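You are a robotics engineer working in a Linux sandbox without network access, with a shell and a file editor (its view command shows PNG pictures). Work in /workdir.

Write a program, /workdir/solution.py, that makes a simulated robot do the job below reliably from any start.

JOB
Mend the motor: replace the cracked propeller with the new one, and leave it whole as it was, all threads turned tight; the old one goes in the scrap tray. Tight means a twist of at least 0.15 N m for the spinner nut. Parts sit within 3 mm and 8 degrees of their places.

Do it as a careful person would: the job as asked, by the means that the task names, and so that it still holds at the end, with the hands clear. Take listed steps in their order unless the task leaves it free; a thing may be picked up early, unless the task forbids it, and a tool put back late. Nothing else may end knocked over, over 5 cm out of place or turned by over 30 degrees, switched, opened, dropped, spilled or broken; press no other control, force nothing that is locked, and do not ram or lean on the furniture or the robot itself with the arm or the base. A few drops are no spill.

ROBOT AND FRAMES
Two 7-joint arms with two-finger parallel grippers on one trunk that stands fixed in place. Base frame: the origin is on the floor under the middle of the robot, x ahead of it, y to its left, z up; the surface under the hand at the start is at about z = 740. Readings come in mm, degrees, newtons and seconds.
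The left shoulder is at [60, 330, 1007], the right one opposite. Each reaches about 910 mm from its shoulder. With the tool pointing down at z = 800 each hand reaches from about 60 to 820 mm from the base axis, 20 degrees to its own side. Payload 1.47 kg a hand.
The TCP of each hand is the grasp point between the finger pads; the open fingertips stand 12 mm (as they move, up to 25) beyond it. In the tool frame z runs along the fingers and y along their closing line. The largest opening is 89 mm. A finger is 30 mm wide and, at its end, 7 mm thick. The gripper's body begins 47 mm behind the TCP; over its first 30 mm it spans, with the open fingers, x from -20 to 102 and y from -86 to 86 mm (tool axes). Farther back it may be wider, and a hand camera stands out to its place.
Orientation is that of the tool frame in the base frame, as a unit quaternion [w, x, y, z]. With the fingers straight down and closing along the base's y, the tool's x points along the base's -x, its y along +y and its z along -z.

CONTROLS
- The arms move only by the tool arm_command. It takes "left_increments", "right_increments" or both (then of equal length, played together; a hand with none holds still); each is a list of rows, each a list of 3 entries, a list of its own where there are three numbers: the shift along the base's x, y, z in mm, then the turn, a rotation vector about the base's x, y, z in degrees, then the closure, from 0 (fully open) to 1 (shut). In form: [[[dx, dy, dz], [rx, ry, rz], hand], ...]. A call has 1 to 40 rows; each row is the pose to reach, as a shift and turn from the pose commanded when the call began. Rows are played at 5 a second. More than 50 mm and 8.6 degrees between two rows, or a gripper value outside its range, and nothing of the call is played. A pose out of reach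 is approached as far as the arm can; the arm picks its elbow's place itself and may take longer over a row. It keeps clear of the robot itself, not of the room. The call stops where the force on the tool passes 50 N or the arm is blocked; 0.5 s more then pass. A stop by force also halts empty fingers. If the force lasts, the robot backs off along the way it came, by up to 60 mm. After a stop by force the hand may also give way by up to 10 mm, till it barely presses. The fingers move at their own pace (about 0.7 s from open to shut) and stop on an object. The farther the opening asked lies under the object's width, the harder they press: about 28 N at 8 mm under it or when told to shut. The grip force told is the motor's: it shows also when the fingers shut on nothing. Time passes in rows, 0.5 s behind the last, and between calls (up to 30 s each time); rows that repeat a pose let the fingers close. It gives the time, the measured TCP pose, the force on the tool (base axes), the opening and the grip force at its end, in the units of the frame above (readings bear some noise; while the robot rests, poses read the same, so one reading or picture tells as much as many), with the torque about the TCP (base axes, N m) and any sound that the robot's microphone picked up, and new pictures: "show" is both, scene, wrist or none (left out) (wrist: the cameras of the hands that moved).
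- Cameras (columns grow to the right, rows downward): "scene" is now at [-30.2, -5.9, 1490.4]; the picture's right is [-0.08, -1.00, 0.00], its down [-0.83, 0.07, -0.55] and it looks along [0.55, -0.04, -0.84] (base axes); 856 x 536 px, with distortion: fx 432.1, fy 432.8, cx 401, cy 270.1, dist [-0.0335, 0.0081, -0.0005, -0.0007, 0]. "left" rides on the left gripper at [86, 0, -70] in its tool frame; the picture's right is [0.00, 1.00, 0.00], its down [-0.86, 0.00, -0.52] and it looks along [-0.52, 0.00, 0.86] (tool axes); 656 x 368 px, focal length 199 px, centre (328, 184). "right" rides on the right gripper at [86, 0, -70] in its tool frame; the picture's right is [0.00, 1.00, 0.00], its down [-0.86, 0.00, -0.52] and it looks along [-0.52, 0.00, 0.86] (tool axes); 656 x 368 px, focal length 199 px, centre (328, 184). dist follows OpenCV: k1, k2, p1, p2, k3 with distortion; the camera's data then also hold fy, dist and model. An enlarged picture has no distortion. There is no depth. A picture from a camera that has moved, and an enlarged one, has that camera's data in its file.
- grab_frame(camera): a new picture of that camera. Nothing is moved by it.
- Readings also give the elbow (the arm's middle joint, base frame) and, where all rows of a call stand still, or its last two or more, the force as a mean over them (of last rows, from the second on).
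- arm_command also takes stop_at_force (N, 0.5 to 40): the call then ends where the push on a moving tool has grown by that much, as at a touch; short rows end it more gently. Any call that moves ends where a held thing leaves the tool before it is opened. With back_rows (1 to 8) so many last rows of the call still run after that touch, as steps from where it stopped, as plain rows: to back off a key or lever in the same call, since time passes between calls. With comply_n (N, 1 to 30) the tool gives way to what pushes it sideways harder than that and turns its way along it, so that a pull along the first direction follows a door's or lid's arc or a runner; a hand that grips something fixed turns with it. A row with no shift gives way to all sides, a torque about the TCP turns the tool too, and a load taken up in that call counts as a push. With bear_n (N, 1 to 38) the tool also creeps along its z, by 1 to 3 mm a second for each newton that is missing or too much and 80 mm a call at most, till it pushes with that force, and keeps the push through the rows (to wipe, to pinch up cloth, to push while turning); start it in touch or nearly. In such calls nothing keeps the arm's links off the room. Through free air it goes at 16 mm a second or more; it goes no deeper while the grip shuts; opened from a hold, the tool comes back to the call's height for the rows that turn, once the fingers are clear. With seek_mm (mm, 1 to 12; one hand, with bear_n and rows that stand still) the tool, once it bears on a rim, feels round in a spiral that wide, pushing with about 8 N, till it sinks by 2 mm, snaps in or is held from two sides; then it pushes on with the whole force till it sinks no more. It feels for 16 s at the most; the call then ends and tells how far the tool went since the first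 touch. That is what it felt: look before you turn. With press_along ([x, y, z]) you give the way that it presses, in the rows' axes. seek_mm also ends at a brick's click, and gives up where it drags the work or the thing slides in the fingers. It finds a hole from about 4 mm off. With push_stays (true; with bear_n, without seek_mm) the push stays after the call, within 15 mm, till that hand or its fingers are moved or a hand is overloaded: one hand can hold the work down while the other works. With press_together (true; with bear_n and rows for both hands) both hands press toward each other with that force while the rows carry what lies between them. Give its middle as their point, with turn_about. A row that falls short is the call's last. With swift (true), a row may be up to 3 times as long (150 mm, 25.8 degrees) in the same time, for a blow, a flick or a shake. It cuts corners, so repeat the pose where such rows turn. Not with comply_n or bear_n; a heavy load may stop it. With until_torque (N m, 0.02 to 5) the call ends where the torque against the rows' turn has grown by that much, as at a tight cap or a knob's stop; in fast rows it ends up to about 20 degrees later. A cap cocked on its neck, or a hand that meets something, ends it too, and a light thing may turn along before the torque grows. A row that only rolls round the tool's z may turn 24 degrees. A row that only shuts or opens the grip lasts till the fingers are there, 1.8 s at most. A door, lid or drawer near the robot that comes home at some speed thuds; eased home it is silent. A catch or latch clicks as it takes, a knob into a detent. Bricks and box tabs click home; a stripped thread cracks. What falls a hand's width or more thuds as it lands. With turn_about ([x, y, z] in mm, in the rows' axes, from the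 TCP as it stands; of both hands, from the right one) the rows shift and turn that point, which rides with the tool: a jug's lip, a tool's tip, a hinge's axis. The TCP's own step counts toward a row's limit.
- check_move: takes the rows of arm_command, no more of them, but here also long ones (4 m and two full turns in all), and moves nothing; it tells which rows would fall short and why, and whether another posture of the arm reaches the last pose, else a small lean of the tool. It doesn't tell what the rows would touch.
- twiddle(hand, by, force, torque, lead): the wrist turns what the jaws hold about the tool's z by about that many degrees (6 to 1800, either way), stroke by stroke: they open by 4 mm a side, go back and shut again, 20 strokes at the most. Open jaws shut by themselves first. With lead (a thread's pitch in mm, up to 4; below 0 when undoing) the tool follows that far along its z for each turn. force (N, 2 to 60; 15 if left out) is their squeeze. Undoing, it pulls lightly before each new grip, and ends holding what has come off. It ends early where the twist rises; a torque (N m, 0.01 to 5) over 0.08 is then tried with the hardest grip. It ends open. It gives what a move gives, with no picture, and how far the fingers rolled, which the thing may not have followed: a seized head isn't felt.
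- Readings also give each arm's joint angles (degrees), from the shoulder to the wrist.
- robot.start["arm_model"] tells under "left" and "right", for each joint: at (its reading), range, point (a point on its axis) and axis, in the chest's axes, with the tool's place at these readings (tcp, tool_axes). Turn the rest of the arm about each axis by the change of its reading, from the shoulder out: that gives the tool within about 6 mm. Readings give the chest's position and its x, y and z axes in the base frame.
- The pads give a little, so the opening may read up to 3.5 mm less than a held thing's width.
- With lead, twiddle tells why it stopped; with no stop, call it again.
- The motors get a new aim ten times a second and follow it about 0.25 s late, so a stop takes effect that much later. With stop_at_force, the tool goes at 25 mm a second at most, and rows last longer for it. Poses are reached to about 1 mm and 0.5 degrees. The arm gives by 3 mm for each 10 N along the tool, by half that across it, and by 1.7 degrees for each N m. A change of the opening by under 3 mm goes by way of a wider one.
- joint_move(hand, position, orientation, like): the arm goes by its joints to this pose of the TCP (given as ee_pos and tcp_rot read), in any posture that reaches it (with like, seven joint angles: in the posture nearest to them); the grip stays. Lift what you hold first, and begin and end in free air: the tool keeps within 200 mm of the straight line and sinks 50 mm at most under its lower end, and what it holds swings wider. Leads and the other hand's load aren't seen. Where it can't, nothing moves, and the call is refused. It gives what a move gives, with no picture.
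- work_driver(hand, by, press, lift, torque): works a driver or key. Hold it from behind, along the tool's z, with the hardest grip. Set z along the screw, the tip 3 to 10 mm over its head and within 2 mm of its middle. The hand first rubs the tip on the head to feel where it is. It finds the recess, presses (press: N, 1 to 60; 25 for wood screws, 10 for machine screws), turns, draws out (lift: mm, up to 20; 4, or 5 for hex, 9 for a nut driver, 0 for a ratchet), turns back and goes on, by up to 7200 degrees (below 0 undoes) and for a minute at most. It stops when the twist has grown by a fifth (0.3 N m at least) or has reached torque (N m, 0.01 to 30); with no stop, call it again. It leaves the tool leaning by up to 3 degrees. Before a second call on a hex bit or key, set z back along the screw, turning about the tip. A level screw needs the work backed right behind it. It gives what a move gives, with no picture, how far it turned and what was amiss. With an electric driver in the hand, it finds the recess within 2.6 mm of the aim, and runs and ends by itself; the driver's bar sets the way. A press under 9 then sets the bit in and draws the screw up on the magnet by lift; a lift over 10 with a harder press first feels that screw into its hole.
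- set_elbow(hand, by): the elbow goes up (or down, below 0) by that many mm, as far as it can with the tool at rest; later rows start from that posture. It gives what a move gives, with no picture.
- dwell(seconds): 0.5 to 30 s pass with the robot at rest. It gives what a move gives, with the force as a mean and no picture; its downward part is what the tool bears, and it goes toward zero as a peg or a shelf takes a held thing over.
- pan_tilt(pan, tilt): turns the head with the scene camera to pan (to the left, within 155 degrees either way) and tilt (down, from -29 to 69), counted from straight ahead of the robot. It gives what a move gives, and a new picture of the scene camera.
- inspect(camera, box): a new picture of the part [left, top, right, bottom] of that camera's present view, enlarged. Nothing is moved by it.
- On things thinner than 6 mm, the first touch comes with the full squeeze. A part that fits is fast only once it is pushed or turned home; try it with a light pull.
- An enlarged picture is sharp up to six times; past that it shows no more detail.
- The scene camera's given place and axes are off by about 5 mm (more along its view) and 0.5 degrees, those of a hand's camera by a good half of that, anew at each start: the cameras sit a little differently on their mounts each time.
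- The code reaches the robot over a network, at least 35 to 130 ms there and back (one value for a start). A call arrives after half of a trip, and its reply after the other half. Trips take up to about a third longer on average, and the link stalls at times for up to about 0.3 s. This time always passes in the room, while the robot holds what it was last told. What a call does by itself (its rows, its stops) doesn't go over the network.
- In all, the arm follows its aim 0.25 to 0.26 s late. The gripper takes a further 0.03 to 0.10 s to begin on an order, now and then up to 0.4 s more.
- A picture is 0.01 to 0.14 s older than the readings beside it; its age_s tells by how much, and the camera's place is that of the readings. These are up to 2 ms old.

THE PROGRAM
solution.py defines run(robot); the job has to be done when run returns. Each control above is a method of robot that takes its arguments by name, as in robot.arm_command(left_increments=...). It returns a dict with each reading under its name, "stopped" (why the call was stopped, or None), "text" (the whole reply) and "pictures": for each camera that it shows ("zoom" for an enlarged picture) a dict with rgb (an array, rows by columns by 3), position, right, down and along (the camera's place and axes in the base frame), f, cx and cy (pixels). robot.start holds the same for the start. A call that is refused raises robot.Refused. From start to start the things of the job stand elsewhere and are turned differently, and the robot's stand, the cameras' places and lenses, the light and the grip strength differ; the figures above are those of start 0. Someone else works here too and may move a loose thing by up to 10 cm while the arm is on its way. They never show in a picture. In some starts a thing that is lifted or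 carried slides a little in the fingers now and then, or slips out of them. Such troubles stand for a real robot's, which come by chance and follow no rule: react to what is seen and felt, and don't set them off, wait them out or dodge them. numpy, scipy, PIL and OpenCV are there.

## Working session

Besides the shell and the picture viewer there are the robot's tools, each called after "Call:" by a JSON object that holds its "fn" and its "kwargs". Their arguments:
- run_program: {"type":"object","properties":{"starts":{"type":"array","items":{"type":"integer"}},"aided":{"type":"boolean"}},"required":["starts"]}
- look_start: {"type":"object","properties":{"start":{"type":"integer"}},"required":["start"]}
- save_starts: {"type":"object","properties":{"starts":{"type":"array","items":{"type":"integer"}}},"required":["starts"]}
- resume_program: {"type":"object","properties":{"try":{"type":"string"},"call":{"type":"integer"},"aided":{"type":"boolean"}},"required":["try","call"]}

Start 0 reads:
t: 0.0
left_ee_pos: [422.6, 188.8, 1034.1]
left_tcp_rot: [0.0, 0.0, 1.0, 0.0]
left_wrist_force: [0.1, 0.0, 1.1]
left_torque: [0.01, 0.0, 0.04]
left_opening: 88.9
left_gripper_force: 0.1
left_joint angles: [38.9, -18.1, -15.2, 123.6, -4.9, 74.0, -154.3]
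left_elbow: [35.1, 368.4, 1301.7]
right_ee_pos: [355.8, -163.7, 1101.8]
right_tcp_rot: [0.0, 0.0, 1.0, 0.0]
right_wrist_force: [-0.3, -0.1, -0.2]
right_torque: [-0.02, -0.02, 0.0]
right_opening: 88.7
right_gripper_force: 0.1
right_joint angles: [64.0, -30.1, -25.1, 119.7, -12.3, 88.1, -137.7]
right_elbow: [34.8, -436.0, 1283.0]
chest position: [-0.1, 0.3, 1006.8]
chest axes: [[1.0, 0.0, 0.0], [0.0, 1.0, 0.0], [0.0, 0.0, 1.0]]
head pan, tilt: [-4.7, 56.8]
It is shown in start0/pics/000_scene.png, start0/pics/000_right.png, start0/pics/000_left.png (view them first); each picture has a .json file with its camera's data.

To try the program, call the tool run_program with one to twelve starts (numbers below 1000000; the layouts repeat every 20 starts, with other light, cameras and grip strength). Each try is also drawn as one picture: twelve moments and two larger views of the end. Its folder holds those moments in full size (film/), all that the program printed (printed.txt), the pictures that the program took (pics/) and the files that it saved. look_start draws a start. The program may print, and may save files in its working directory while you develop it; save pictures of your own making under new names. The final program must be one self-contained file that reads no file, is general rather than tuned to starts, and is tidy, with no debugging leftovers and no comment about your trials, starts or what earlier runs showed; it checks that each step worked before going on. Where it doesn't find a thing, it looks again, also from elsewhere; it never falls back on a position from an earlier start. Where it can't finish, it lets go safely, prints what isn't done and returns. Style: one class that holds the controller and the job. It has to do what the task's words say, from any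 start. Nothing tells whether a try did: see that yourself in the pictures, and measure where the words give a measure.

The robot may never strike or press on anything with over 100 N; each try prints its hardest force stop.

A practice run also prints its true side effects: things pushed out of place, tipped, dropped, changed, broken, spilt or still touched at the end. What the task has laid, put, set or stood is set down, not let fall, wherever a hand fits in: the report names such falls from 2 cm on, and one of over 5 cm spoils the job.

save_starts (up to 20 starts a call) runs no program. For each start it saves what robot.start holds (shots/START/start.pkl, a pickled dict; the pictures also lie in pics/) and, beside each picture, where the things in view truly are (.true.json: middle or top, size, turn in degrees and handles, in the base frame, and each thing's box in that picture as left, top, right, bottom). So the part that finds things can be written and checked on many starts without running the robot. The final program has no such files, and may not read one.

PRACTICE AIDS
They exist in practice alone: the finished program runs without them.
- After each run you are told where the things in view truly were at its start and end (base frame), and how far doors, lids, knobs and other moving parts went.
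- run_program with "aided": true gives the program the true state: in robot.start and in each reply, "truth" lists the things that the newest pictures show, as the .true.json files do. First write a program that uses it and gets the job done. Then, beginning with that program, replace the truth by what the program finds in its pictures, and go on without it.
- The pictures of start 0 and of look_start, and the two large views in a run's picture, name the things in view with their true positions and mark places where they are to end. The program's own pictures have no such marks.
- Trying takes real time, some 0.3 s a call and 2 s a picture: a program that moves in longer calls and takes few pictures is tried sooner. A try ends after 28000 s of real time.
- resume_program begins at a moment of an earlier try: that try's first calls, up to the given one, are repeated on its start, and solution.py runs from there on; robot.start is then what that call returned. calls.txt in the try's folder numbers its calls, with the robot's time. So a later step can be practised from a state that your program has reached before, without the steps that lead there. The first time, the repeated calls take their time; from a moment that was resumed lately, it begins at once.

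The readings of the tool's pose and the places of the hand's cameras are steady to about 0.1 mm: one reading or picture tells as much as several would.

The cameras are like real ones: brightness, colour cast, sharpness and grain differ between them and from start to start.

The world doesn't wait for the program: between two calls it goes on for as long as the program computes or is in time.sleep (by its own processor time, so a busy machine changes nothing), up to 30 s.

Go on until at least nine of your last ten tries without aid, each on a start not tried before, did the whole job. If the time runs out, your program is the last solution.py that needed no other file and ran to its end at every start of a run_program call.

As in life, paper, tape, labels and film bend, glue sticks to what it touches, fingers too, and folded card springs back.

```bash
cd /workdir; ls -laR . | head -50; cat start0/pics/*.json; nproc; free -g; python3 -V; pip list 2>/dev/null
```

```text
.:
total 16
drwxr-xr-x  4 agent agent 4096 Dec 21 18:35 .
drwxr-xr-x 22 root  root  4096 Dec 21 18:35 ..
drwxr-xr-x  2 agent agent 4096 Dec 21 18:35 pics
drwxr-xr-x  3 agent agent 4096 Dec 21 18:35 start0

./pics:
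total 8
drwxr-xr-x 2 agent agent 4096 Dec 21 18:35 .
drwxr-xr-x 4 agent agent 4096 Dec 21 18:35 ..

./start0:
total 12
drwxr-xr-x 3 agent agent 4096 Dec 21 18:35 .
drwxr-xr-x 4 agent agent 4096 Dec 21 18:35 ..
drwxr-xr-x 2 agent agent 4096 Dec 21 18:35 pics

./start0/pics:
total 1220
drwxr-xr-x 2 agent agent   4096 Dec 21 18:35 .
drwxr-xr-x 3 agent agent   4096 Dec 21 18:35 ..
-rw-r--r-- 1 agent agent    195 Jan  1  1970 000_left.json
-rw-r--r-- 1 agent agent 307283 Jan  1  1970 000_left.png
-rw-r--r-- 1 agent agent    196 Jan  1  1970 000_right.json
-rw-r--r-- 1 agent agent 315113 Jan  1  1970 000_right.png
-rw-r--r-- 1 agent agent    275 Jan  1  1970 000_scene.json
-rw-r--r-- 1 agent agent 598605 Jan  1  1970 000_scene.png
{"position": [335.7, 188.9, 1104.7], "right": [0.0004, 1.0, -0.0001], "down": [0.8563, -0.0003, 0.5165], "along": [0.5165, -0.0003, -0.8563], "f": 199.0, "cx": 328.0, "cy": 184.0, "age_s": 0.037}{"position": [269.5, -164.5, 1171.6], "right": [0.0008, 1.0, -0.0003], "down": [0.8562, -0.0005, 0.5166], "along": [0.5166, -0.0007, -0.8562], "f": 199.0, "cx": 328.0, "cy": 184.0, "age_s": 0.049}{"position": [-30.2, -5.9, 1490.4], "right": [-0.0823, -0.9966, 0.0], "down": [-0.8343, 0.0689, -0.5469], "along": [0.5451, -0.045, -0.8372], "f": 432.1, "cx": 401.0, "cy": 270.1, "fy": 432.8, "dist": [-0.0335, 0.0081, -0.0005, -0.0007, 0], "model": "radial", "age_s": 0.023}2
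               total        used        free      shared  buff/cache   available
Mem:               3           0           3           0           0           3
Swap:              0           0           0
Python 3.13.15
```

View /workdir/start0/pics/000_scene.png

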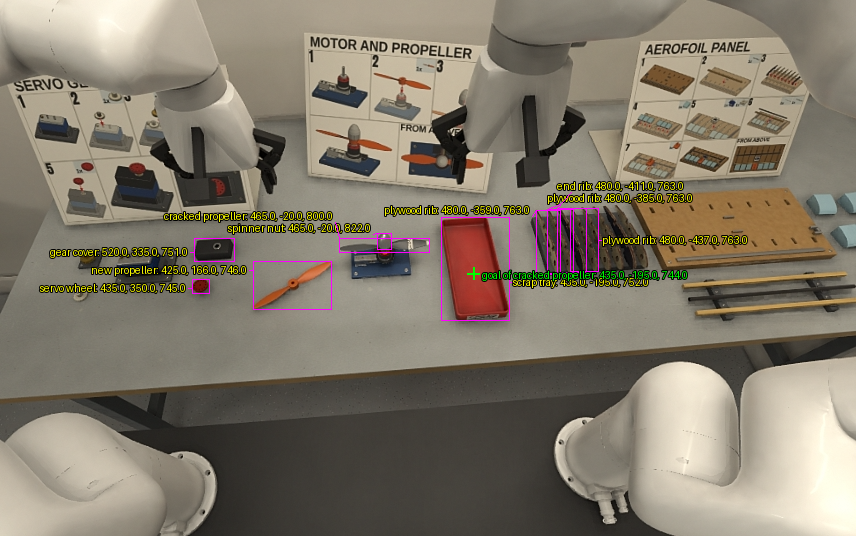

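View /workdir/start0/pics/000_right.png

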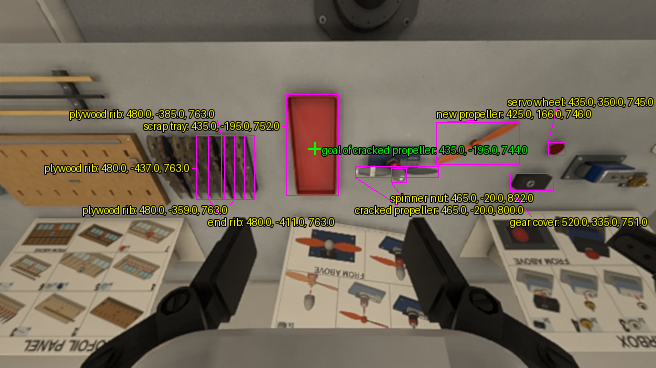

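View /workdir/start0/pics/000_left.png

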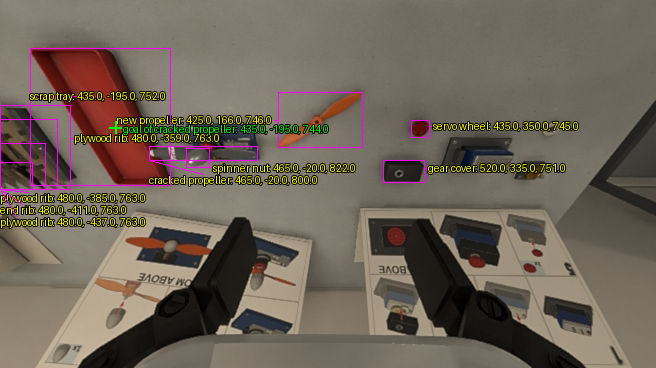

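Call:
{"fn": "save_starts", "kwargs": {"starts": [0,1,2,3,4,5,6,7,8,9,10,11,12,13,14,15,16,17,18,19]}}

```text
shots/0: start.pkl, pics/000_scene.true.json, pics/000_right.true.json, pics/000_left.true.json
shots/1: start.pkl, pics/000_scene.true.json, pics/000_right.true.json, pics/000_left.true.json
shots/2: start.pkl, pics/000_scene.true.json, pics/000_right.true.json, pics/000_left.true.json
shots/3: start.pkl, pics/000_scene.true.json, pics/000_right.true.json, pics/000_left.true.json
shots/4: start.pkl, pics/000_scene.true.json, pics/000_right.true.json, pics/000_left.true.json
shots/5: start.pkl, pics/000_scene.true.json, pics/000_right.true.json, pics/000_left.true.json
shots/6: start.pkl, pics/000_scene.true.json, pics/000_right.true.json, pics/000_left.true.json
shots/7: start.pkl, pics/000_scene.true.json, pics/000_right.true.json, pics/000_left.true.json
shots/8: start.pkl, pics/000_scene.true.json, pics/000_right.true.json, pics/000_left.true.json
shots/9: start.pkl, pics/000_scene.true.json, pics/000_right.true.json, pics/000_left.true.json
shots/10: start.pkl, pics/000_scene.true.json, pics/000_right.true.json, pics/000_left.true.json
shots/11: start.pkl, pics/000_scene.true.json, pics/000_right.true.json, pics/000_left.true.json
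shots/12: start.pkl, pics/000_scene.true.json, pics/000_right.true.json, pics/000_left.true.json
shots/13: start.pkl, pics/000_scene.true.json, pics/000_right.true.json, pics/000_left.true.json
shots/14: start.pkl, pics/000_scene.true.json, pics/000_right.true.json, pics/000_left.true.json
shots/15: start.pkl, pics/000_scene.true.json, pics/000_right.true.json, pics/000_left.true.json
shots/16: start.pkl, pics/000_scene.true.json, pics/000_right.true.json, pics/000_left.true.json
shots/17: start.pkl, pics/000_scene.true.json, pics/000_right.true.json, pics/000_left.true.json
shots/18: start.pkl, pics/000_scene.true.json, pics/000_right.true.json, pics/000_left.true.json
shots/19: start.pkl, pics/000_scene.true.json, pics/000_right.true.json, pics/000_left.true.json
```

```bash
cd /workdir; ls -R shots | head -40; python3 -c "
import numpy, scipy, cv2, PIL; print(numpy.__version__, scipy.__version__, cv2.__version__, PIL.__version__)
try:
    import matplotlib; print('mpl')
except Exception as e: print(e)
"
```

```text
shots:
0
1
10
11
12
13
14
15
16
17
18
19
2
3
4
5
6
7
8
9

shots/0:
pics
start.pkl

shots/0/pics:
000_left.json
000_left.png
000_left.true.json
000_right.json
000_right.png
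000_right.true.json
000_scene.json
000_scene.png
000_scene.true.json

shots/1:
pics
start.pkl
2.3.5 1.16.1 4.12.0 12.3.0
No module named 'matplotlib'
```

```bash
cd /workdir; cat shots/0/pics/000_scene.true.json; echo; python3 -c "
import pickle
d=pickle.load(open('shots/0/start.pkl','rb'))
for k,v in d.items():
    if k=='pictures':
        for c,p in v.items(): print(c,{a:(b if a!='rgb' else b.shape) for a,b in p.items()})
    else: print(k,':',v)
"
```

```text
{"time_s": 0.0, "things": [{"name": "new propeller", "centre": [425.0, 166.0, 746.0], "size": [176.0, 21.0, 12.0], "yaw": 122.0, "tilt": 0, "foot_top_z": [740.0, 752.0], "box": [253, 261, 331, 309]}, {"name": "spinner nut", "centre": [465.0, -20.0, 822.0], "size": [26.0, 26.0, 31.0], "yaw": -90.0, "tilt": 0, "foot_top_z": [806.0, 837.0], "box": [377, 233, 391, 249]}, {"name": "cracked propeller", "centre": [465.0, -20.0, 800.0], "size": [176.0, 21.0, 12.0], "yaw": -90.0, "tilt": 0, "foot_top_z": [794.0, 806.0], "box": [339, 238, 429, 252]}, {"name": "scrap", "top": [435.0, -195.0, 744.0], "size": [94.0, 224.0], "yaw": -90.0}, {"name": "servo wheel", "centre": [435.0, 350.0, 745.0], "size": [30.0, 30.0, 11.0], "yaw": -90.0, "tilt": 0, "foot_top_z": [740.0, 751.0], "box": [192, 279, 209, 293]}, {"name": "gear cover", "centre": [520.0, 335.0, 751.0], "size": [70.0, 38.0, 22.0], "yaw": -90.0, "tilt": 0, "foot_top_z": [740.0, 762.0], "box": [194, 238, 234, 261]}, {"name": "scrap tray", "centre": [435.0, -195.0, 752.0], "size": [100.0, 230.0, 25.0], "yaw": -90.0, "tilt": 0, "foot_top_z": [740.0, 765.0], "box": [441, 217, 509, 320]}, {"name": "plywood rib", "centre": [480.0, -359.0, 763.0], "size": [4.0, 170.0, 37.0], "yaw": -90.0, "tilt": 0, "foot_top_z": [745.0, 782.0], "box": [536, 210, 560, 274]}, {"name": "plywood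 rib", "centre": [480.0, -385.0, 763.0], "size": [4.0, 170.0, 37.0], "yaw": -90.0, "tilt": 0, "foot_top_z": [745.0, 782.0], "box": [547, 209, 573, 273]}, {"name": "end rib", "centre": [480.0, -411.0, 763.0], "size": [6.0, 170.0, 37.0], "yaw": -90.0, "tilt": 0, "foot_top_z": [745.0, 782.0], "box": [557, 208, 586, 272]}, {"name": "plywood rib", "centre": [480.0, -437.0, 763.0], "size": [4.0, 170.0, 37.0], "yaw": -90.0, "tilt": 0, "foot_top_z": [745.0, 782.0], "box": [570, 208, 598, 271]}]}
stopped : None
text : t: 0.0
left_ee_pos: [422.6, 188.8, 1034.1]
left_tcp_rot: [0.0, 0.0, 1.0, 0.0]
left_wrist_force: [0.1, 0.0, 1.1]
left_torque: [0.01, 0.0, 0.04]
left_opening: 88.9
left_gripper_force: 0.1
left_joint angles: [38.9, -18.1, -15.2, 123.6, -4.9, 74.0, -154.3]
left_elbow: [35.1, 368.4, 1301.7]
right_ee_pos: [355.8, -163.7, 1101.8]
right_tcp_rot: [0.0, 0.0, 1.0, 0.0]
right_wrist_force: [-0.3, -0.1, -0.2]
right_torque: [-0.02, -0.02, 0.0]
right_opening: 88.7
right_gripper_force: 0.1
right_joint angles: [64.0, -30.1, -25.1, 119.7, -12.3, 88.1, -137.7]
right_elbow: [34.8, -436.0, 1283.0]
chest position: [-0.1, 0.3, 1006.8]
chest axes: [[1.0, 0.0, 0.0], [0.0, 1.0, 0.0], [0.0, 0.0, 1.0]]
head pan, tilt: [-4.7, 56.8]
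t : 0.0
left_ee_pos : [422.6, 188.8, 1034.1]
left_tcp_rot : [0.0, 0.0, 1.0, 0.0]
left_wrist_force : [0.1, 0.0, 1.1]
left_torque : [0.01, 0.0, 0.04]
left_opening : 88.9
left_gripper_force : 0.1
left_joint angles : [38.9, -18.1, -15.2, 123.6, -4.9, 74.0, -154.3]
left_elbow : [35.1, 368.4, 1301.7]
right_ee_pos : [355.8, -163.7, 1101.8]
right_tcp_rot : [0.0, 0.0, 1.0, 0.0]
right_wrist_force : [-0.3, -0.1, -0.2]
right_torque : [-0.02, -0.02, 0.0]
right_opening : 88.7
right_gripper_force : 0.1
right_joint angles : [64.0, -30.1, -25.1, 119.7, -12.3, 88.1, -137.7]
right_elbow : [34.8, -436.0, 1283.0]
chest position : [-0.1, 0.3, 1006.8]
chest axes : [[1.0, 0.0, 0.0], [0.0, 1.0, 0.0], [0.0, 0.0, 1.0]]
head pan, tilt : [-4.7, 56.8]
scene {'position': array([ -30.2,   -5.9, 1490.4]), 'right': array([-0.0823, -0.9966,  0.    ]), 'down': array([-0.8343,  0.0689, -0.5469]), 'along': array([ 0.5451, -0.045 , -0.8372]), 'f': 432.1, 'cx': 401.0, 'cy': 270.1, 'fy': 432.8, 'dist': array([-0.0335,  0.0081, -0.0005, -0.0007,  0.    ]), 'model': 'radial', 'age_s': 0.023, 'rgb': (536, 856, 3)}
right {'position': array([ 269.5, -164.5, 1171.6]), 'right': array([ 8.e-04,  1.e+00, -3.e-04]), 'down': array([ 8.562e-01, -5.000e-04,  5.166e-01]), 'along': array([ 5.166e-01, -7.000e-04, -8.562e-01]), 'f': 199.0, 'cx': 328.0, 'cy': 184.0, 'age_s': 0.049, 'rgb': (368, 656, 3)}
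left {'position': array([ 335.7,  188.9, 1104.7]), 'right': array([ 4.e-04,  1.e+00, -1.e-04]), 'down': array([ 8.563e-01, -3.000e-04,  5.165e-01]), 'along': array([ 5.165e-01, -3.000e-04, -8.563e-01]), 'f': 199.0, 'cx': 328.0, 'cy': 184.0, 'age_s': 0.037, 'rgb': (368, 656, 3)}
arm_model : {'left': {'at': [38.86, -18.09, -15.25, 123.55, -4.88, 73.99, -154.32], 'range': [[-175.0, 175.0], [-116.0, 118.0], [-175.0, 175.0], [-3.0, 181.0], [-175.0, 175.0], [-95.0, 178.0], [-175.0, 175.0]], 'point': [[60.0, 330.0, 0.0], [60.0, 330.0, 0.0], [-10.8, 387.1, 278.5], [35.3, 367.6, 294.2], [354.1, 221.7, 274.0], [354.1, 221.7, 274.0], [422.6, 188.8, 177.0]], 'axis': [[0.0, 0.0, -1.0], [0.6274, 0.7787, 0.0], [0.2418, -0.1948, -0.9506], [0.4106, 0.9082, -0.0817], [-0.8663, 0.4165, 0.2758], [0.4333, 0.9013, 0.0], [0.0, 0.0, 1.0]], 'slides': [False, False, False, False, False, False, False], 'tcp': [422.6, 188.8, 27.2], 'tool_axes': [[-1.0, -0.0001, 0.0], [-0.0001, 1.0, 0.0], [0.0, 0.0, -1.0]]}, 'right': {'at': [63.98, -30.12, -25.09, 119.68, -12.31, 88.08, -137.65], 'range': [[-175.0, 175.0], [-116.0, 118.0], [-175.0, 175.0], [-3.0, 181.0], [-175.0, 175.0], [-95.0, 178.0], [-175.0, 175.0]], 'point': [[60.0, -330.0, 0.0], [60.0, -330.0, 0.0], [-4.5, -462.1, 253.4], [33.5, -434.9, 277.3], [299.5, -214.9, 341.5], [299.5, -214.9, 341.5], [355.7, -163.7, 244.5]], 'axis': [[0.0, 0.0, 1.0], [-0.8986, 0.4387, 0.0], [-0.2202, -0.451, 0.865], [-0.6528, 0.727, 0.2128], [0.7387, 0.6732, -0.0335], [-0.6736, 0.7391, -0.0003], [0.0002, -0.0002, -1.0]], 'slides': [False, False, False, False, False, False, False], 'tcp': [355.8, -163.7, 94.7], 'tool_axes': [[-1.0, 0.0, -0.0002], [0.0, 1.0, -0.0002], [0.0002, -0.0002, -1.0]]}}
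```

```bash
cd /workdir; mkdir -p tmp; python3 -c "
import pickle,json,cv2,numpy as np
ims=[]
for s in range(20):
    d=pickle.load(open(f'shots/{s}/start.pkl','rb'))
    T={}
    for c in ['scene','left','right']:
        t=json.load(open(f'shots/{s}/pics/000_{c}.true.json'))
        if isinstance(t,dict): t=t.get('things',t)
        for o in t: T[o['name']]=o
    print(s, d['left_ee_pos'], d['right_ee_pos'], d['pictures']['scene']['position'])
    for n in T:
        if any(k in n for k in ['prop','nut','scrap','motor','washer']): print('   ',{k:v for k,v in T[n].items() if k!='box'})
    im=d['pictures']['scene']['rgb'][:,:,::-1].copy()
    cv2.putText(im,str(s),(10,500),0,1.5,(0,0,255),3)
    ims.append(cv2.resize(im,(856,536)))
for k in range(5):
    cv2.imwrite(f'tmp/m{k}.png',np.vstack([np.hstack(ims[4*k:4*k+2]),np.hstack(ims[4*k+2:4*k+4])]))
"
```

```text
0 [422.6, 188.8, 1034.1] [355.8, -163.7, 1101.8] [ -30.2   -5.9 1490.4]
    {'name': 'new propeller', 'centre': [425.0, 166.0, 746.0], 'size': [176.0, 21.0, 12.0], 'yaw': 122.0, 'tilt': 0, 'foot_top_z': [740.0, 752.0]}
    {'name': 'spinner nut', 'centre': [465.0, -20.0, 822.0], 'size': [26.0, 26.0, 31.0], 'yaw': -90.0, 'tilt': 0, 'foot_top_z': [806.0, 837.0]}
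    {'name': 'cracked propeller', 'centre': [465.0, -20.0, 800.0], 'size': [176.0, 21.0, 12.0], 'yaw': -90.0, 'tilt': 0, 'foot_top_z': [794.0, 806.0]}
    {'name': 'scrap', 'top': [435.0, -195.0, 744.0], 'size': [94.0, 224.0], 'yaw': -90.0}
    {'name': 'scrap tray', 'centre': [435.0, -195.0, 752.0], 'size': [100.0, 230.0, 25.0], 'yaw': -90.0, 'tilt': 0, 'foot_top_z': [740.0, 765.0]}
1 [441.2, 140.0, 1048.9] [454.9, -351.4, 1070.9] [ -32.7  -19.2 1490.1]
    {'name': 'new propeller', 'centre': [476.0, 55.0, 746.0], 'size': [176.0, 21.0, 12.0], 'yaw': 24.0, 'tilt': 0, 'foot_top_z': [740.0, 752.0]}
    {'name': 'spinner nut', 'centre': [465.0, -70.0, 822.0], 'size': [26.0, 26.0, 31.0], 'yaw': -90.0, 'tilt': 0, 'foot_top_z': [806.0, 837.0]}
    {'name': 'cracked propeller', 'centre': [465.0, -70.0, 800.0], 'size': [176.0, 21.0, 12.0], 'yaw': -90.0, 'tilt': 0, 'foot_top_z': [794.0, 806.0]}
    {'name': 'scrap', 'top': [435.0, -245.0, 744.0], 'size': [94.0, 224.0], 'yaw': -90.0}
    {'name': 'scrap tray', 'centre': [435.0, -245.0, 752.0], 'size': [100.0, 230.0, 25.0], 'yaw': -90.0, 'tilt': 0, 'foot_top_z': [740.0, 765.0]}
2 [386.0, 254.6, 1094.5] [449.5, -110.0, 1033.1] [-3.1300e+01  1.1000e+00  1.4888e+03]
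    {'name': 'new propeller', 'centre': [495.0, 245.0, 746.0], 'size': [176.0, 21.0, 12.0], 'yaw': 21.0, 'tilt': 0, 'foot_top_z': [740.0, 752.0]}
    {'name': 'spinner nut', 'centre': [465.0, 80.0, 822.0], 'size': [26.0, 26.0, 31.0], 'yaw': -90.0, 'tilt': 0, 'foot_top_z': [806.0, 837.0]}
    {'name': 'cracked propeller', 'centre': [465.0, 80.0, 800.0], 'size': [176.0, 21.0, 12.0], 'yaw': -90.0, 'tilt': 0, 'foot_top_z': [794.0, 806.0]}
    {'name': 'scrap', 'top': [435.0, -95.0, 744.0], 'size': [94.0, 224.0], 'yaw': -90.0}
    {'name': 'scrap tray', 'centre': [435.0, -95.0, 752.0], 'size': [100.0, 230.0, 25.0], 'yaw': -90.0, 'tilt': 0, 'foot_top_z': [740.0, 765.0]}
3 [439.3, 145.8, 1062.7] [397.8, -236.1, 1058.5] [ -28.9  -13.9 1493. ]
    {'name': 'new propeller', 'centre': [636.0, 132.0, 746.0], 'size': [176.0, 21.0, 12.0], 'yaw': -94.0, 'tilt': 0, 'foot_top_z': [740.0, 752.0]}
    {'name': 'spinner nut', 'centre': [515.0, -20.0, 822.0], 'size': [26.0, 26.0, 31.0], 'yaw': -90.0, 'tilt': 0, 'foot_top_z': [806.0, 837.0]}
    {'name': 'cracked propeller', 'centre': [515.0, -20.0, 800.0], 'size': [176.0, 21.0, 12.0], 'yaw': -90.0, 'tilt': 0, 'foot_top_z': [794.0, 806.0]}
    {'name': 'scrap', 'top': [485.0, -195.0, 744.0], 'size': [94.0, 224.0], 'yaw': -90.0}
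    {'name': 'scrap tray', 'centre': [485.0, -195.0, 752.0], 'size': [100.0, 230.0, 25.0], 'yaw': -90.0, 'tilt': 0, 'foot_top_z': [740.0, 765.0]}
4 [372.8, 119.3, 1109.0] [383.2, -259.7, 1122.4] [ -27.8  -11.2 1493.7]
    {'name': 'new propeller', 'centre': [538.0, 166.0, 746.0], 'size': [176.0, 21.0, 12.0], 'yaw': 159.0, 'tilt': 0, 'foot_top_z': [740.0, 752.0]}
    {'name': 'spinner nut', 'centre': [515.0, -70.0, 822.0], 'size': [26.0, 26.0, 31.0], 'yaw': -90.0, 'tilt': 0, 'foot_top_z': [806.0, 837.0]}
    {'name': 'cracked propeller', 'centre': [515.0, -70.0, 800.0], 'size': [176.0, 21.0, 12.0], 'yaw': -90.0, 'tilt': 0, 'foot_top_z': [794.0, 806.0]}
    {'name': 'scrap', 'top': [485.0, -245.0, 744.0], 'size': [94.0, 224.0], 'yaw': -90.0}
    {'name': 'scrap tray', 'centre': [485.0, -245.0, 752.0], 'size': [100.0, 230.0, 25.0], 'yaw': -90.0, 'tilt': 0, 'foot_top_z': [740.0, 765.0]}
5 [367.4, 135.9, 1106.9] [409.1, -216.3, 1078.7] [ -34.5  -12.4 1486.7]
    {'name': 'new propeller', 'centre': [368.0, 100.0, 746.0], 'size': [176.0, 21.0, 12.0], 'yaw': 1.0, 'tilt': 0, 'foot_top_z': [740.0, 752.0]}
    {'name': 'spinner nut', 'centre': [465.0, -20.0, 822.0], 'size': [26.0, 26.0, 31.0], 'yaw': -90.0, 'tilt': 0, 'foot_top_z': [806.0, 837.0]}
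    {'name': 'cracked propeller', 'centre': [465.0, -20.0, 800.0], 'size': [176.0, 21.0, 12.0], 'yaw': -90.0, 'tilt': 0, 'foot_top_z': [794.0, 806.0]}
    {'name': 'scrap', 'top': [435.0, -195.0, 744.0], 'size': [94.0, 224.0], 'yaw': -90.0}
    {'name': 'scrap tray', 'centre': [435.0, -195.0, 752.0], 'size': [100.0, 230.0, 25.0], 'yaw': -90.0, 'tilt': 0, 'foot_top_z': [740.0, 765.0]}
6 [416.1, 202.0, 1017.0] [419.5, -195.1, 1046.8] [-2.7400e+01  1.0000e+00  1.4933e+03]
    {'name': 'new propeller', 'centre': [565.0, 208.0, 746.0], 'size': [176.0, 21.0, 12.0], 'yaw': 146.0, 'tilt': 0, 'foot_top_z': [740.0, 752.0]}
    {'name': 'spinner nut', 'centre': [515.0, 30.0, 822.0], 'size': [26.0, 26.0, 31.0], 'yaw': -90.0, 'tilt': 0, 'foot_top_z': [806.0, 837.0]}
    {'name': 'cracked propeller', 'centre': [515.0, 30.0, 800.0], 'size': [176.0, 21.0, 12.0], 'yaw': -90.0, 'tilt': 0, 'foot_top_z': [794.0, 806.0]}
    {'name': 'scrap', 'top': [485.0, -145.0, 744.0], 'size': [94.0, 224.0], 'yaw': -90.0}
    {'name': 'scrap tray', 'centre': [485.0, -145.0, 752.0], 'size': [100.0, 230.0, 25.0], 'yaw': -90.0, 'tilt': 0, 'foot_top_z': [740.0, 765.0]}
7 [383.1, 81.6, 1087.3] [353.6, -168.3, 1111.3] [ -34.4   -9.3 1486.3]
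    {'name': 'new propeller', 'centre': [483.0, -37.0, 746.0], 'size': [176.0, 21.0, 12.0], 'yaw': -86.0, 'tilt': 0, 'foot_top_z': [740.0, 752.0]}
    {'name': 'spinner nut', 'centre': [415.0, -20.0, 822.0], 'size': [26.0, 26.0, 31.0], 'yaw': -90.0, 'tilt': 0, 'foot_top_z': [806.0, 837.0]}
    {'name': 'cracked propeller', 'centre': [415.0, -20.0, 800.0], 'size': [176.0, 21.0, 12.0], 'yaw': -90.0, 'tilt': 0, 'foot_top_z': [794.0, 806.0]}
    {'name': 'scrap', 'top': [385.0, -195.0, 744.0], 'size': [94.0, 224.0], 'yaw': -90.0}
    {'name': 'scrap tray', 'centre': [385.0, -195.0, 752.0], 'size': [100.0, 230.0, 25.0], 'yaw': -90.0, 'tilt': 0, 'foot_top_z': [740.0, 765.0]}
8 [435.5, 155.9, 1061.0] [440.9, -140.8, 1042.4] [ -29.5   -1.9 1490.8]
    {'name': 'new propeller', 'centre': [561.0, 35.0, 746.0], 'size': [176.0, 21.0, 12.0], 'yaw': 53.0, 'tilt': 0, 'foot_top_z': [740.0, 752.0]}
    {'name': 'spinner nut', 'centre': [465.0, 30.0, 822.0], 'size': [26.0, 26.0, 31.0], 'yaw': -90.0, 'tilt': 0, 'foot_top_z': [806.0, 837.0]}
    {'name': 'cracked propeller', 'centre': [465.0, 30.0, 800.0], 'size': [176.0, 21.0, 12.0], 'yaw': -90.0, 'tilt': 0, 'foot_top_z': [794.0, 806.0]}
    {'name': 'scrap', 'top': [435.0, -145.0, 744.0], 'size': [94.0, 224.0], 'yaw': -90.0}
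    {'name': 'scrap tray', 'centre': [435.0, -145.0, 752.0], 'size': [100.0, 230.0, 25.0], 'yaw': -90.0, 'tilt': 0, 'foot_top_z': [740.0, 765.0]}
9 [460.9, 42.8, 1020.8] [463.4, -464.3, 1070.9] [ -33.2  -26.9 1492.4]
    {'name': 'new propeller', 'centre': [418.0, -149.0, 746.0], 'size': [176.0, 21.0, 12.0], 'yaw': 139.0, 'tilt': 0, 'foot_top_z': [740.0, 752.0]}
    {'name': 'spinner nut', 'centre': [515.0, -120.0, 822.0], 'size': [26.0, 26.0, 31.0], 'yaw': -90.0, 'tilt': 0, 'foot_top_z': [806.0, 837.0]}
    {'name': 'cracked propeller', 'centre': [515.0, -120.0, 800.0], 'size': [176.0, 21.0, 12.0], 'yaw': -90.0, 'tilt': 0, 'foot_top_z': [794.0, 806.0]}
    {'name': 'scrap', 'top': [485.0, -295.0, 744.0], 'size': [94.0, 224.0], 'yaw': -90.0}
    {'name': 'scrap tray', 'centre': [485.0, -295.0, 752.0], 'size': [100.0, 230.0, 25.0], 'yaw': -90.0, 'tilt': 0, 'foot_top_z': [740.0, 765.0]}
10 [438.3, 147.8, 1018.4] [432.8, -164.1, 1068.8] [ -34.    -3.1 1486.1]
    {'name': 'new propeller', 'centre': [323.0, 150.0, 746.0], 'size': [176.0, 21.0, 12.0], 'yaw': -149.0, 'tilt': 0, 'foot_top_z': [740.0, 752.0]}
    {'name': 'spinner nut', 'centre': [415.0, -20.0, 822.0], 'size': [26.0, 26.0, 31.0], 'yaw': -90.0, 'tilt': 0, 'foot_top_z': [806.0, 837.0]}
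    {'name': 'cracked propeller', 'centre': [415.0, -20.0, 800.0], 'size': [176.0, 21.0, 12.0], 'yaw': -90.0, 'tilt': 0, 'foot_top_z': [794.0, 806.0]}
    {'name': 'scrap', 'top': [385.0, -195.0, 744.0], 'size': [94.0, 224.0], 'yaw': -90.0}
    {'name': 'scrap tray', 'centre': [385.0, -195.0, 752.0], 'size': [100.0, 230.0, 25.0], 'yaw': -90.0, 'tilt': 0, 'foot_top_z': [740.0, 765.0]}
11 [419.4, 330.6, 1064.9] [455.6, -81.5, 1041.9] [ -28.9    8.8 1492.1]
    {'name': 'new propeller', 'centre': [519.0, 318.0, 746.0], 'size': [176.0, 21.0, 12.0], 'yaw': 13.0, 'tilt': 0, 'foot_top_z': [740.0, 752.0]}
    {'name': 'spinner nut', 'centre': [515.0, 80.0, 822.0], 'size': [26.0, 26.0, 31.0], 'yaw': -90.0, 'tilt': 0, 'foot_top_z': [806.0, 837.0]}
    {'name': 'cracked propeller', 'centre': [515.0, 80.0, 800.0], 'size': [176.0, 21.0, 12.0], 'yaw': -90.0, 'tilt': 0, 'foot_top_z': [794.0, 806.0]}
    {'name': 'scrap', 'top': [485.0, -95.0, 744.0], 'size': [94.0, 224.0], 'yaw': -90.0}
    {'name': 'scrap tray', 'centre': [485.0, -95.0, 752.0], 'size': [100.0, 230.0, 25.0], 'yaw': -90.0, 'tilt': 0, 'foot_top_z': [740.0, 765.0]}
12 [451.1, 103.5, 1052.5] [399.6, -233.4, 1092.9] [ -35.3    2.1 1484.8]
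    {'name': 'new propeller', 'centre': [390.0, 128.0, 746.0], 'size': [176.0, 21.0, 12.0], 'yaw': -174.0, 'tilt': 0, 'foot_top_z': [740.0, 752.0]}
    {'name': 'spinner nut', 'centre': [415.0, -70.0, 822.0], 'size': [26.0, 26.0, 31.0], 'yaw': -90.0, 'tilt': 0, 'foot_top_z': [806.0, 837.0]}
    {'name': 'cracked propeller', 'centre': [415.0, -70.0, 800.0], 'size': [176.0, 21.0, 12.0], 'yaw': -90.0, 'tilt': 0, 'foot_top_z': [794.0, 806.0]}
    {'name': 'scrap', 'top': [385.0, -245.0, 744.0], 'size': [94.0, 224.0], 'yaw': -90.0}
    {'name': 'scrap tray', 'centre': [385.0, -245.0, 752.0], 'size': [100.0, 230.0, 25.0], 'yaw': -90.0, 'tilt': 0, 'foot_top_z': [740.0, 765.0]}
13 [479.7, 97.6, 1060.6] [468.9, -437.0, 1030.7] [ -35.    -5.7 1485.3]
    {'name': 'new propeller', 'centre': [440.0, -163.0, 746.0], 'size': [176.0, 21.0, 12.0], 'yaw': 177.0, 'tilt': 0, 'foot_top_z': [740.0, 752.0]}
    {'name': 'spinner nut', 'centre': [415.0, -70.0, 822.0], 'size': [26.0, 26.0, 31.0], 'yaw': -90.0, 'tilt': 0, 'foot_top_z': [806.0, 837.0]}
    {'name': 'cracked propeller', 'centre': [415.0, -70.0, 800.0], 'size': [176.0, 21.0, 12.0], 'yaw': -90.0, 'tilt': 0, 'foot_top_z': [794.0, 806.0]}
    {'name': 'scrap', 'top': [385.0, -245.0, 744.0], 'size': [94.0, 224.0], 'yaw': -90.0}
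    {'name': 'scrap tray', 'centre': [385.0, -245.0, 752.0], 'size': [100.0, 230.0, 25.0], 'yaw': -90.0, 'tilt': 0, 'foot_top_z': [740.0, 765.0]}
14 [388.2, 51.4, 1074.4] [410.9, -295.0, 1056.1] [ -29.    -5.7 1491.7]
    {'name': 'new propeller', 'centre': [371.0, -32.0, 746.0], 'size': [176.0, 21.0, 12.0], 'yaw': 84.0, 'tilt': 0, 'foot_top_z': [740.0, 752.0]}
    {'name': 'spinner nut', 'centre': [515.0, -70.0, 822.0], 'size': [26.0, 26.0, 31.0], 'yaw': -90.0, 'tilt': 0, 'foot_top_z': [806.0, 837.0]}
    {'name': 'cracked propeller', 'centre': [515.0, -70.0, 800.0], 'size': [176.0, 21.0, 12.0], 'yaw': -90.0, 'tilt': 0, 'foot_top_z': [794.0, 806.0]}
    {'name': 'scrap', 'top': [485.0, -245.0, 744.0], 'size': [94.0, 224.0], 'yaw': -90.0}
    {'name': 'scrap tray', 'centre': [485.0, -245.0, 752.0], 'size': [100.0, 230.0, 25.0], 'yaw': -90.0, 'tilt': 0, 'foot_top_z': [740.0, 765.0]}
15 [384.6, 73.8, 1121.9] [376.0, -270.0, 1120.9] [ -35.6   -2.8 1484.6]
    {'name': 'new propeller', 'centre': [349.0, 61.0, 746.0], 'size': [176.0, 21.0, 12.0], 'yaw': 48.0, 'tilt': 0, 'foot_top_z': [740.0, 752.0]}
    {'name': 'spinner nut', 'centre': [415.0, -120.0, 822.0], 'size': [26.0, 26.0, 31.0], 'yaw': -90.0, 'tilt': 0, 'foot_top_z': [806.0, 837.0]}
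    {'name': 'cracked propeller', 'centre': [415.0, -120.0, 800.0], 'size': [176.0, 21.0, 12.0], 'yaw': -90.0, 'tilt': 0, 'foot_top_z': [794.0, 806.0]}
    {'name': 'scrap', 'top': [385.0, -295.0, 744.0], 'size': [94.0, 224.0], 'yaw': -90.0}
    {'name': 'scrap tray', 'centre': [385.0, -295.0, 752.0], 'size': [100.0, 230.0, 25.0], 'yaw': -90.0, 'tilt': 0, 'foot_top_z': [740.0, 765.0]}
16 [349.3, 176.7, 1108.3] [492.9, -65.9, 1025.5] [ -36.3    1.6 1483.8]
    {'name': 'new propeller', 'centre': [304.0, 197.0, 746.0], 'size': [176.0, 21.0, 12.0], 'yaw': -161.0, 'tilt': 0, 'foot_top_z': [740.0, 752.0]}
    {'name': 'spinner nut', 'centre': [415.0, 30.0, 822.0], 'size': [26.0, 26.0, 31.0], 'yaw': -90.0, 'tilt': 0, 'foot_top_z': [806.0, 837.0]}
    {'name': 'cracked propeller', 'centre': [415.0, 30.0, 800.0], 'size': [176.0, 21.0, 12.0], 'yaw': -90.0, 'tilt': 0, 'foot_top_z': [794.0, 806.0]}
    {'name': 'scrap', 'top': [323.0, 17.0, 744.0], 'size': [94.0, 224.0], 'yaw': 177.0}
    {'name': 'scrap tray', 'centre': [323.0, 17.0, 752.0], 'size': [100.0, 230.0, 25.0], 'yaw': 177.0, 'tilt': 0, 'foot_top_z': [740.0, 765.0]}
17 [443.6, 132.8, 1043.6] [418.0, -198.8, 1055.8] [ -30.7  -14.9 1491.2]
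    {'name': 'new propeller', 'centre': [396.0, 44.0, 746.0], 'size': [176.0, 21.0, 12.0], 'yaw': 86.0, 'tilt': 0, 'foot_top_z': [740.0, 752.0]}
    {'name': 'spinner nut', 'centre': [515.0, -20.0, 822.0], 'size': [26.0, 26.0, 31.0], 'yaw': -90.0, 'tilt': 0, 'foot_top_z': [806.0, 837.0]}
    {'name': 'cracked propeller', 'centre': [515.0, -20.0, 800.0], 'size': [176.0, 21.0, 12.0], 'yaw': -90.0, 'tilt': 0, 'foot_top_z': [794.0, 806.0]}
    {'name': 'scrap', 'top': [485.0, -195.0, 744.0], 'size': [94.0, 224.0], 'yaw': -90.0}
    {'name': 'scrap tray', 'centre': [485.0, -195.0, 752.0], 'size': [100.0, 230.0, 25.0], 'yaw': -90.0, 'tilt': 0, 'foot_top_z': [740.0, 765.0]}
18 [438.1, 148.8, 1019.9] [423.9, -186.5, 1071.6] [ -34.5    7.3 1485.9]
    {'name': 'new propeller', 'centre': [447.0, 199.0, 746.0], 'size': [176.0, 21.0, 12.0], 'yaw': -10.0, 'tilt': 0, 'foot_top_z': [740.0, 752.0]}
    {'name': 'spinner nut', 'centre': [415.0, -20.0, 822.0], 'size': [26.0, 26.0, 31.0], 'yaw': -90.0, 'tilt': 0, 'foot_top_z': [806.0, 837.0]}
    {'name': 'cracked propeller', 'centre': [415.0, -20.0, 800.0], 'size': [176.0, 21.0, 12.0], 'yaw': -90.0, 'tilt': 0, 'foot_top_z': [794.0, 806.0]}
    {'name': 'scrap', 'top': [385.0, -195.0, 744.0], 'size': [94.0, 224.0], 'yaw': -90.0}
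    {'name': 'scrap tray', 'centre': [385.0, -195.0, 752.0], 'size': [100.0, 230.0, 25.0], 'yaw': -90.0, 'tilt': 0, 'foot_top_z': [740.0, 765.0]}
19 [429.0, 173.8, 1069.3] [371.9, -123.2, 1118.5] [-2.7300e+01 -6.0000e-01  1.4934e+03]
    {'name': 'new propeller', 'centre': [456.0, 158.0, 746.0], 'size': [176.0, 21.0, 12.0], 'yaw': -143.0, 'tilt': 0, 'foot_top_z': [740.0, 752.0]}
    {'name': 'spinner nut', 'centre': [565.0, 30.0, 822.0], 'size': [26.0, 26.0, 31.0], 'yaw': -90.0, 'tilt': 0, 'foot_top_z': [806.0, 837.0]}
    {'name': 'cracked propeller', 'centre': [565.0, 30.0, 800.0], 'size': [176.0, 21.0, 12.0], 'yaw': -90.0, 'tilt': 0, 'foot_top_z': [794.0, 806.0]}
    {'name': 'scrap', 'top': [535.0, -145.0, 744.0], 'size': [94.0, 224.0], 'yaw': -90.0}
    {'name': 'scrap tray', 'centre': [535.0, -145.0, 752.0], 'size': [100.0, 230.0, 25.0], 'yaw': -90.0, 'tilt': 0, 'foot_top_z': [740.0, 765.0]}
```

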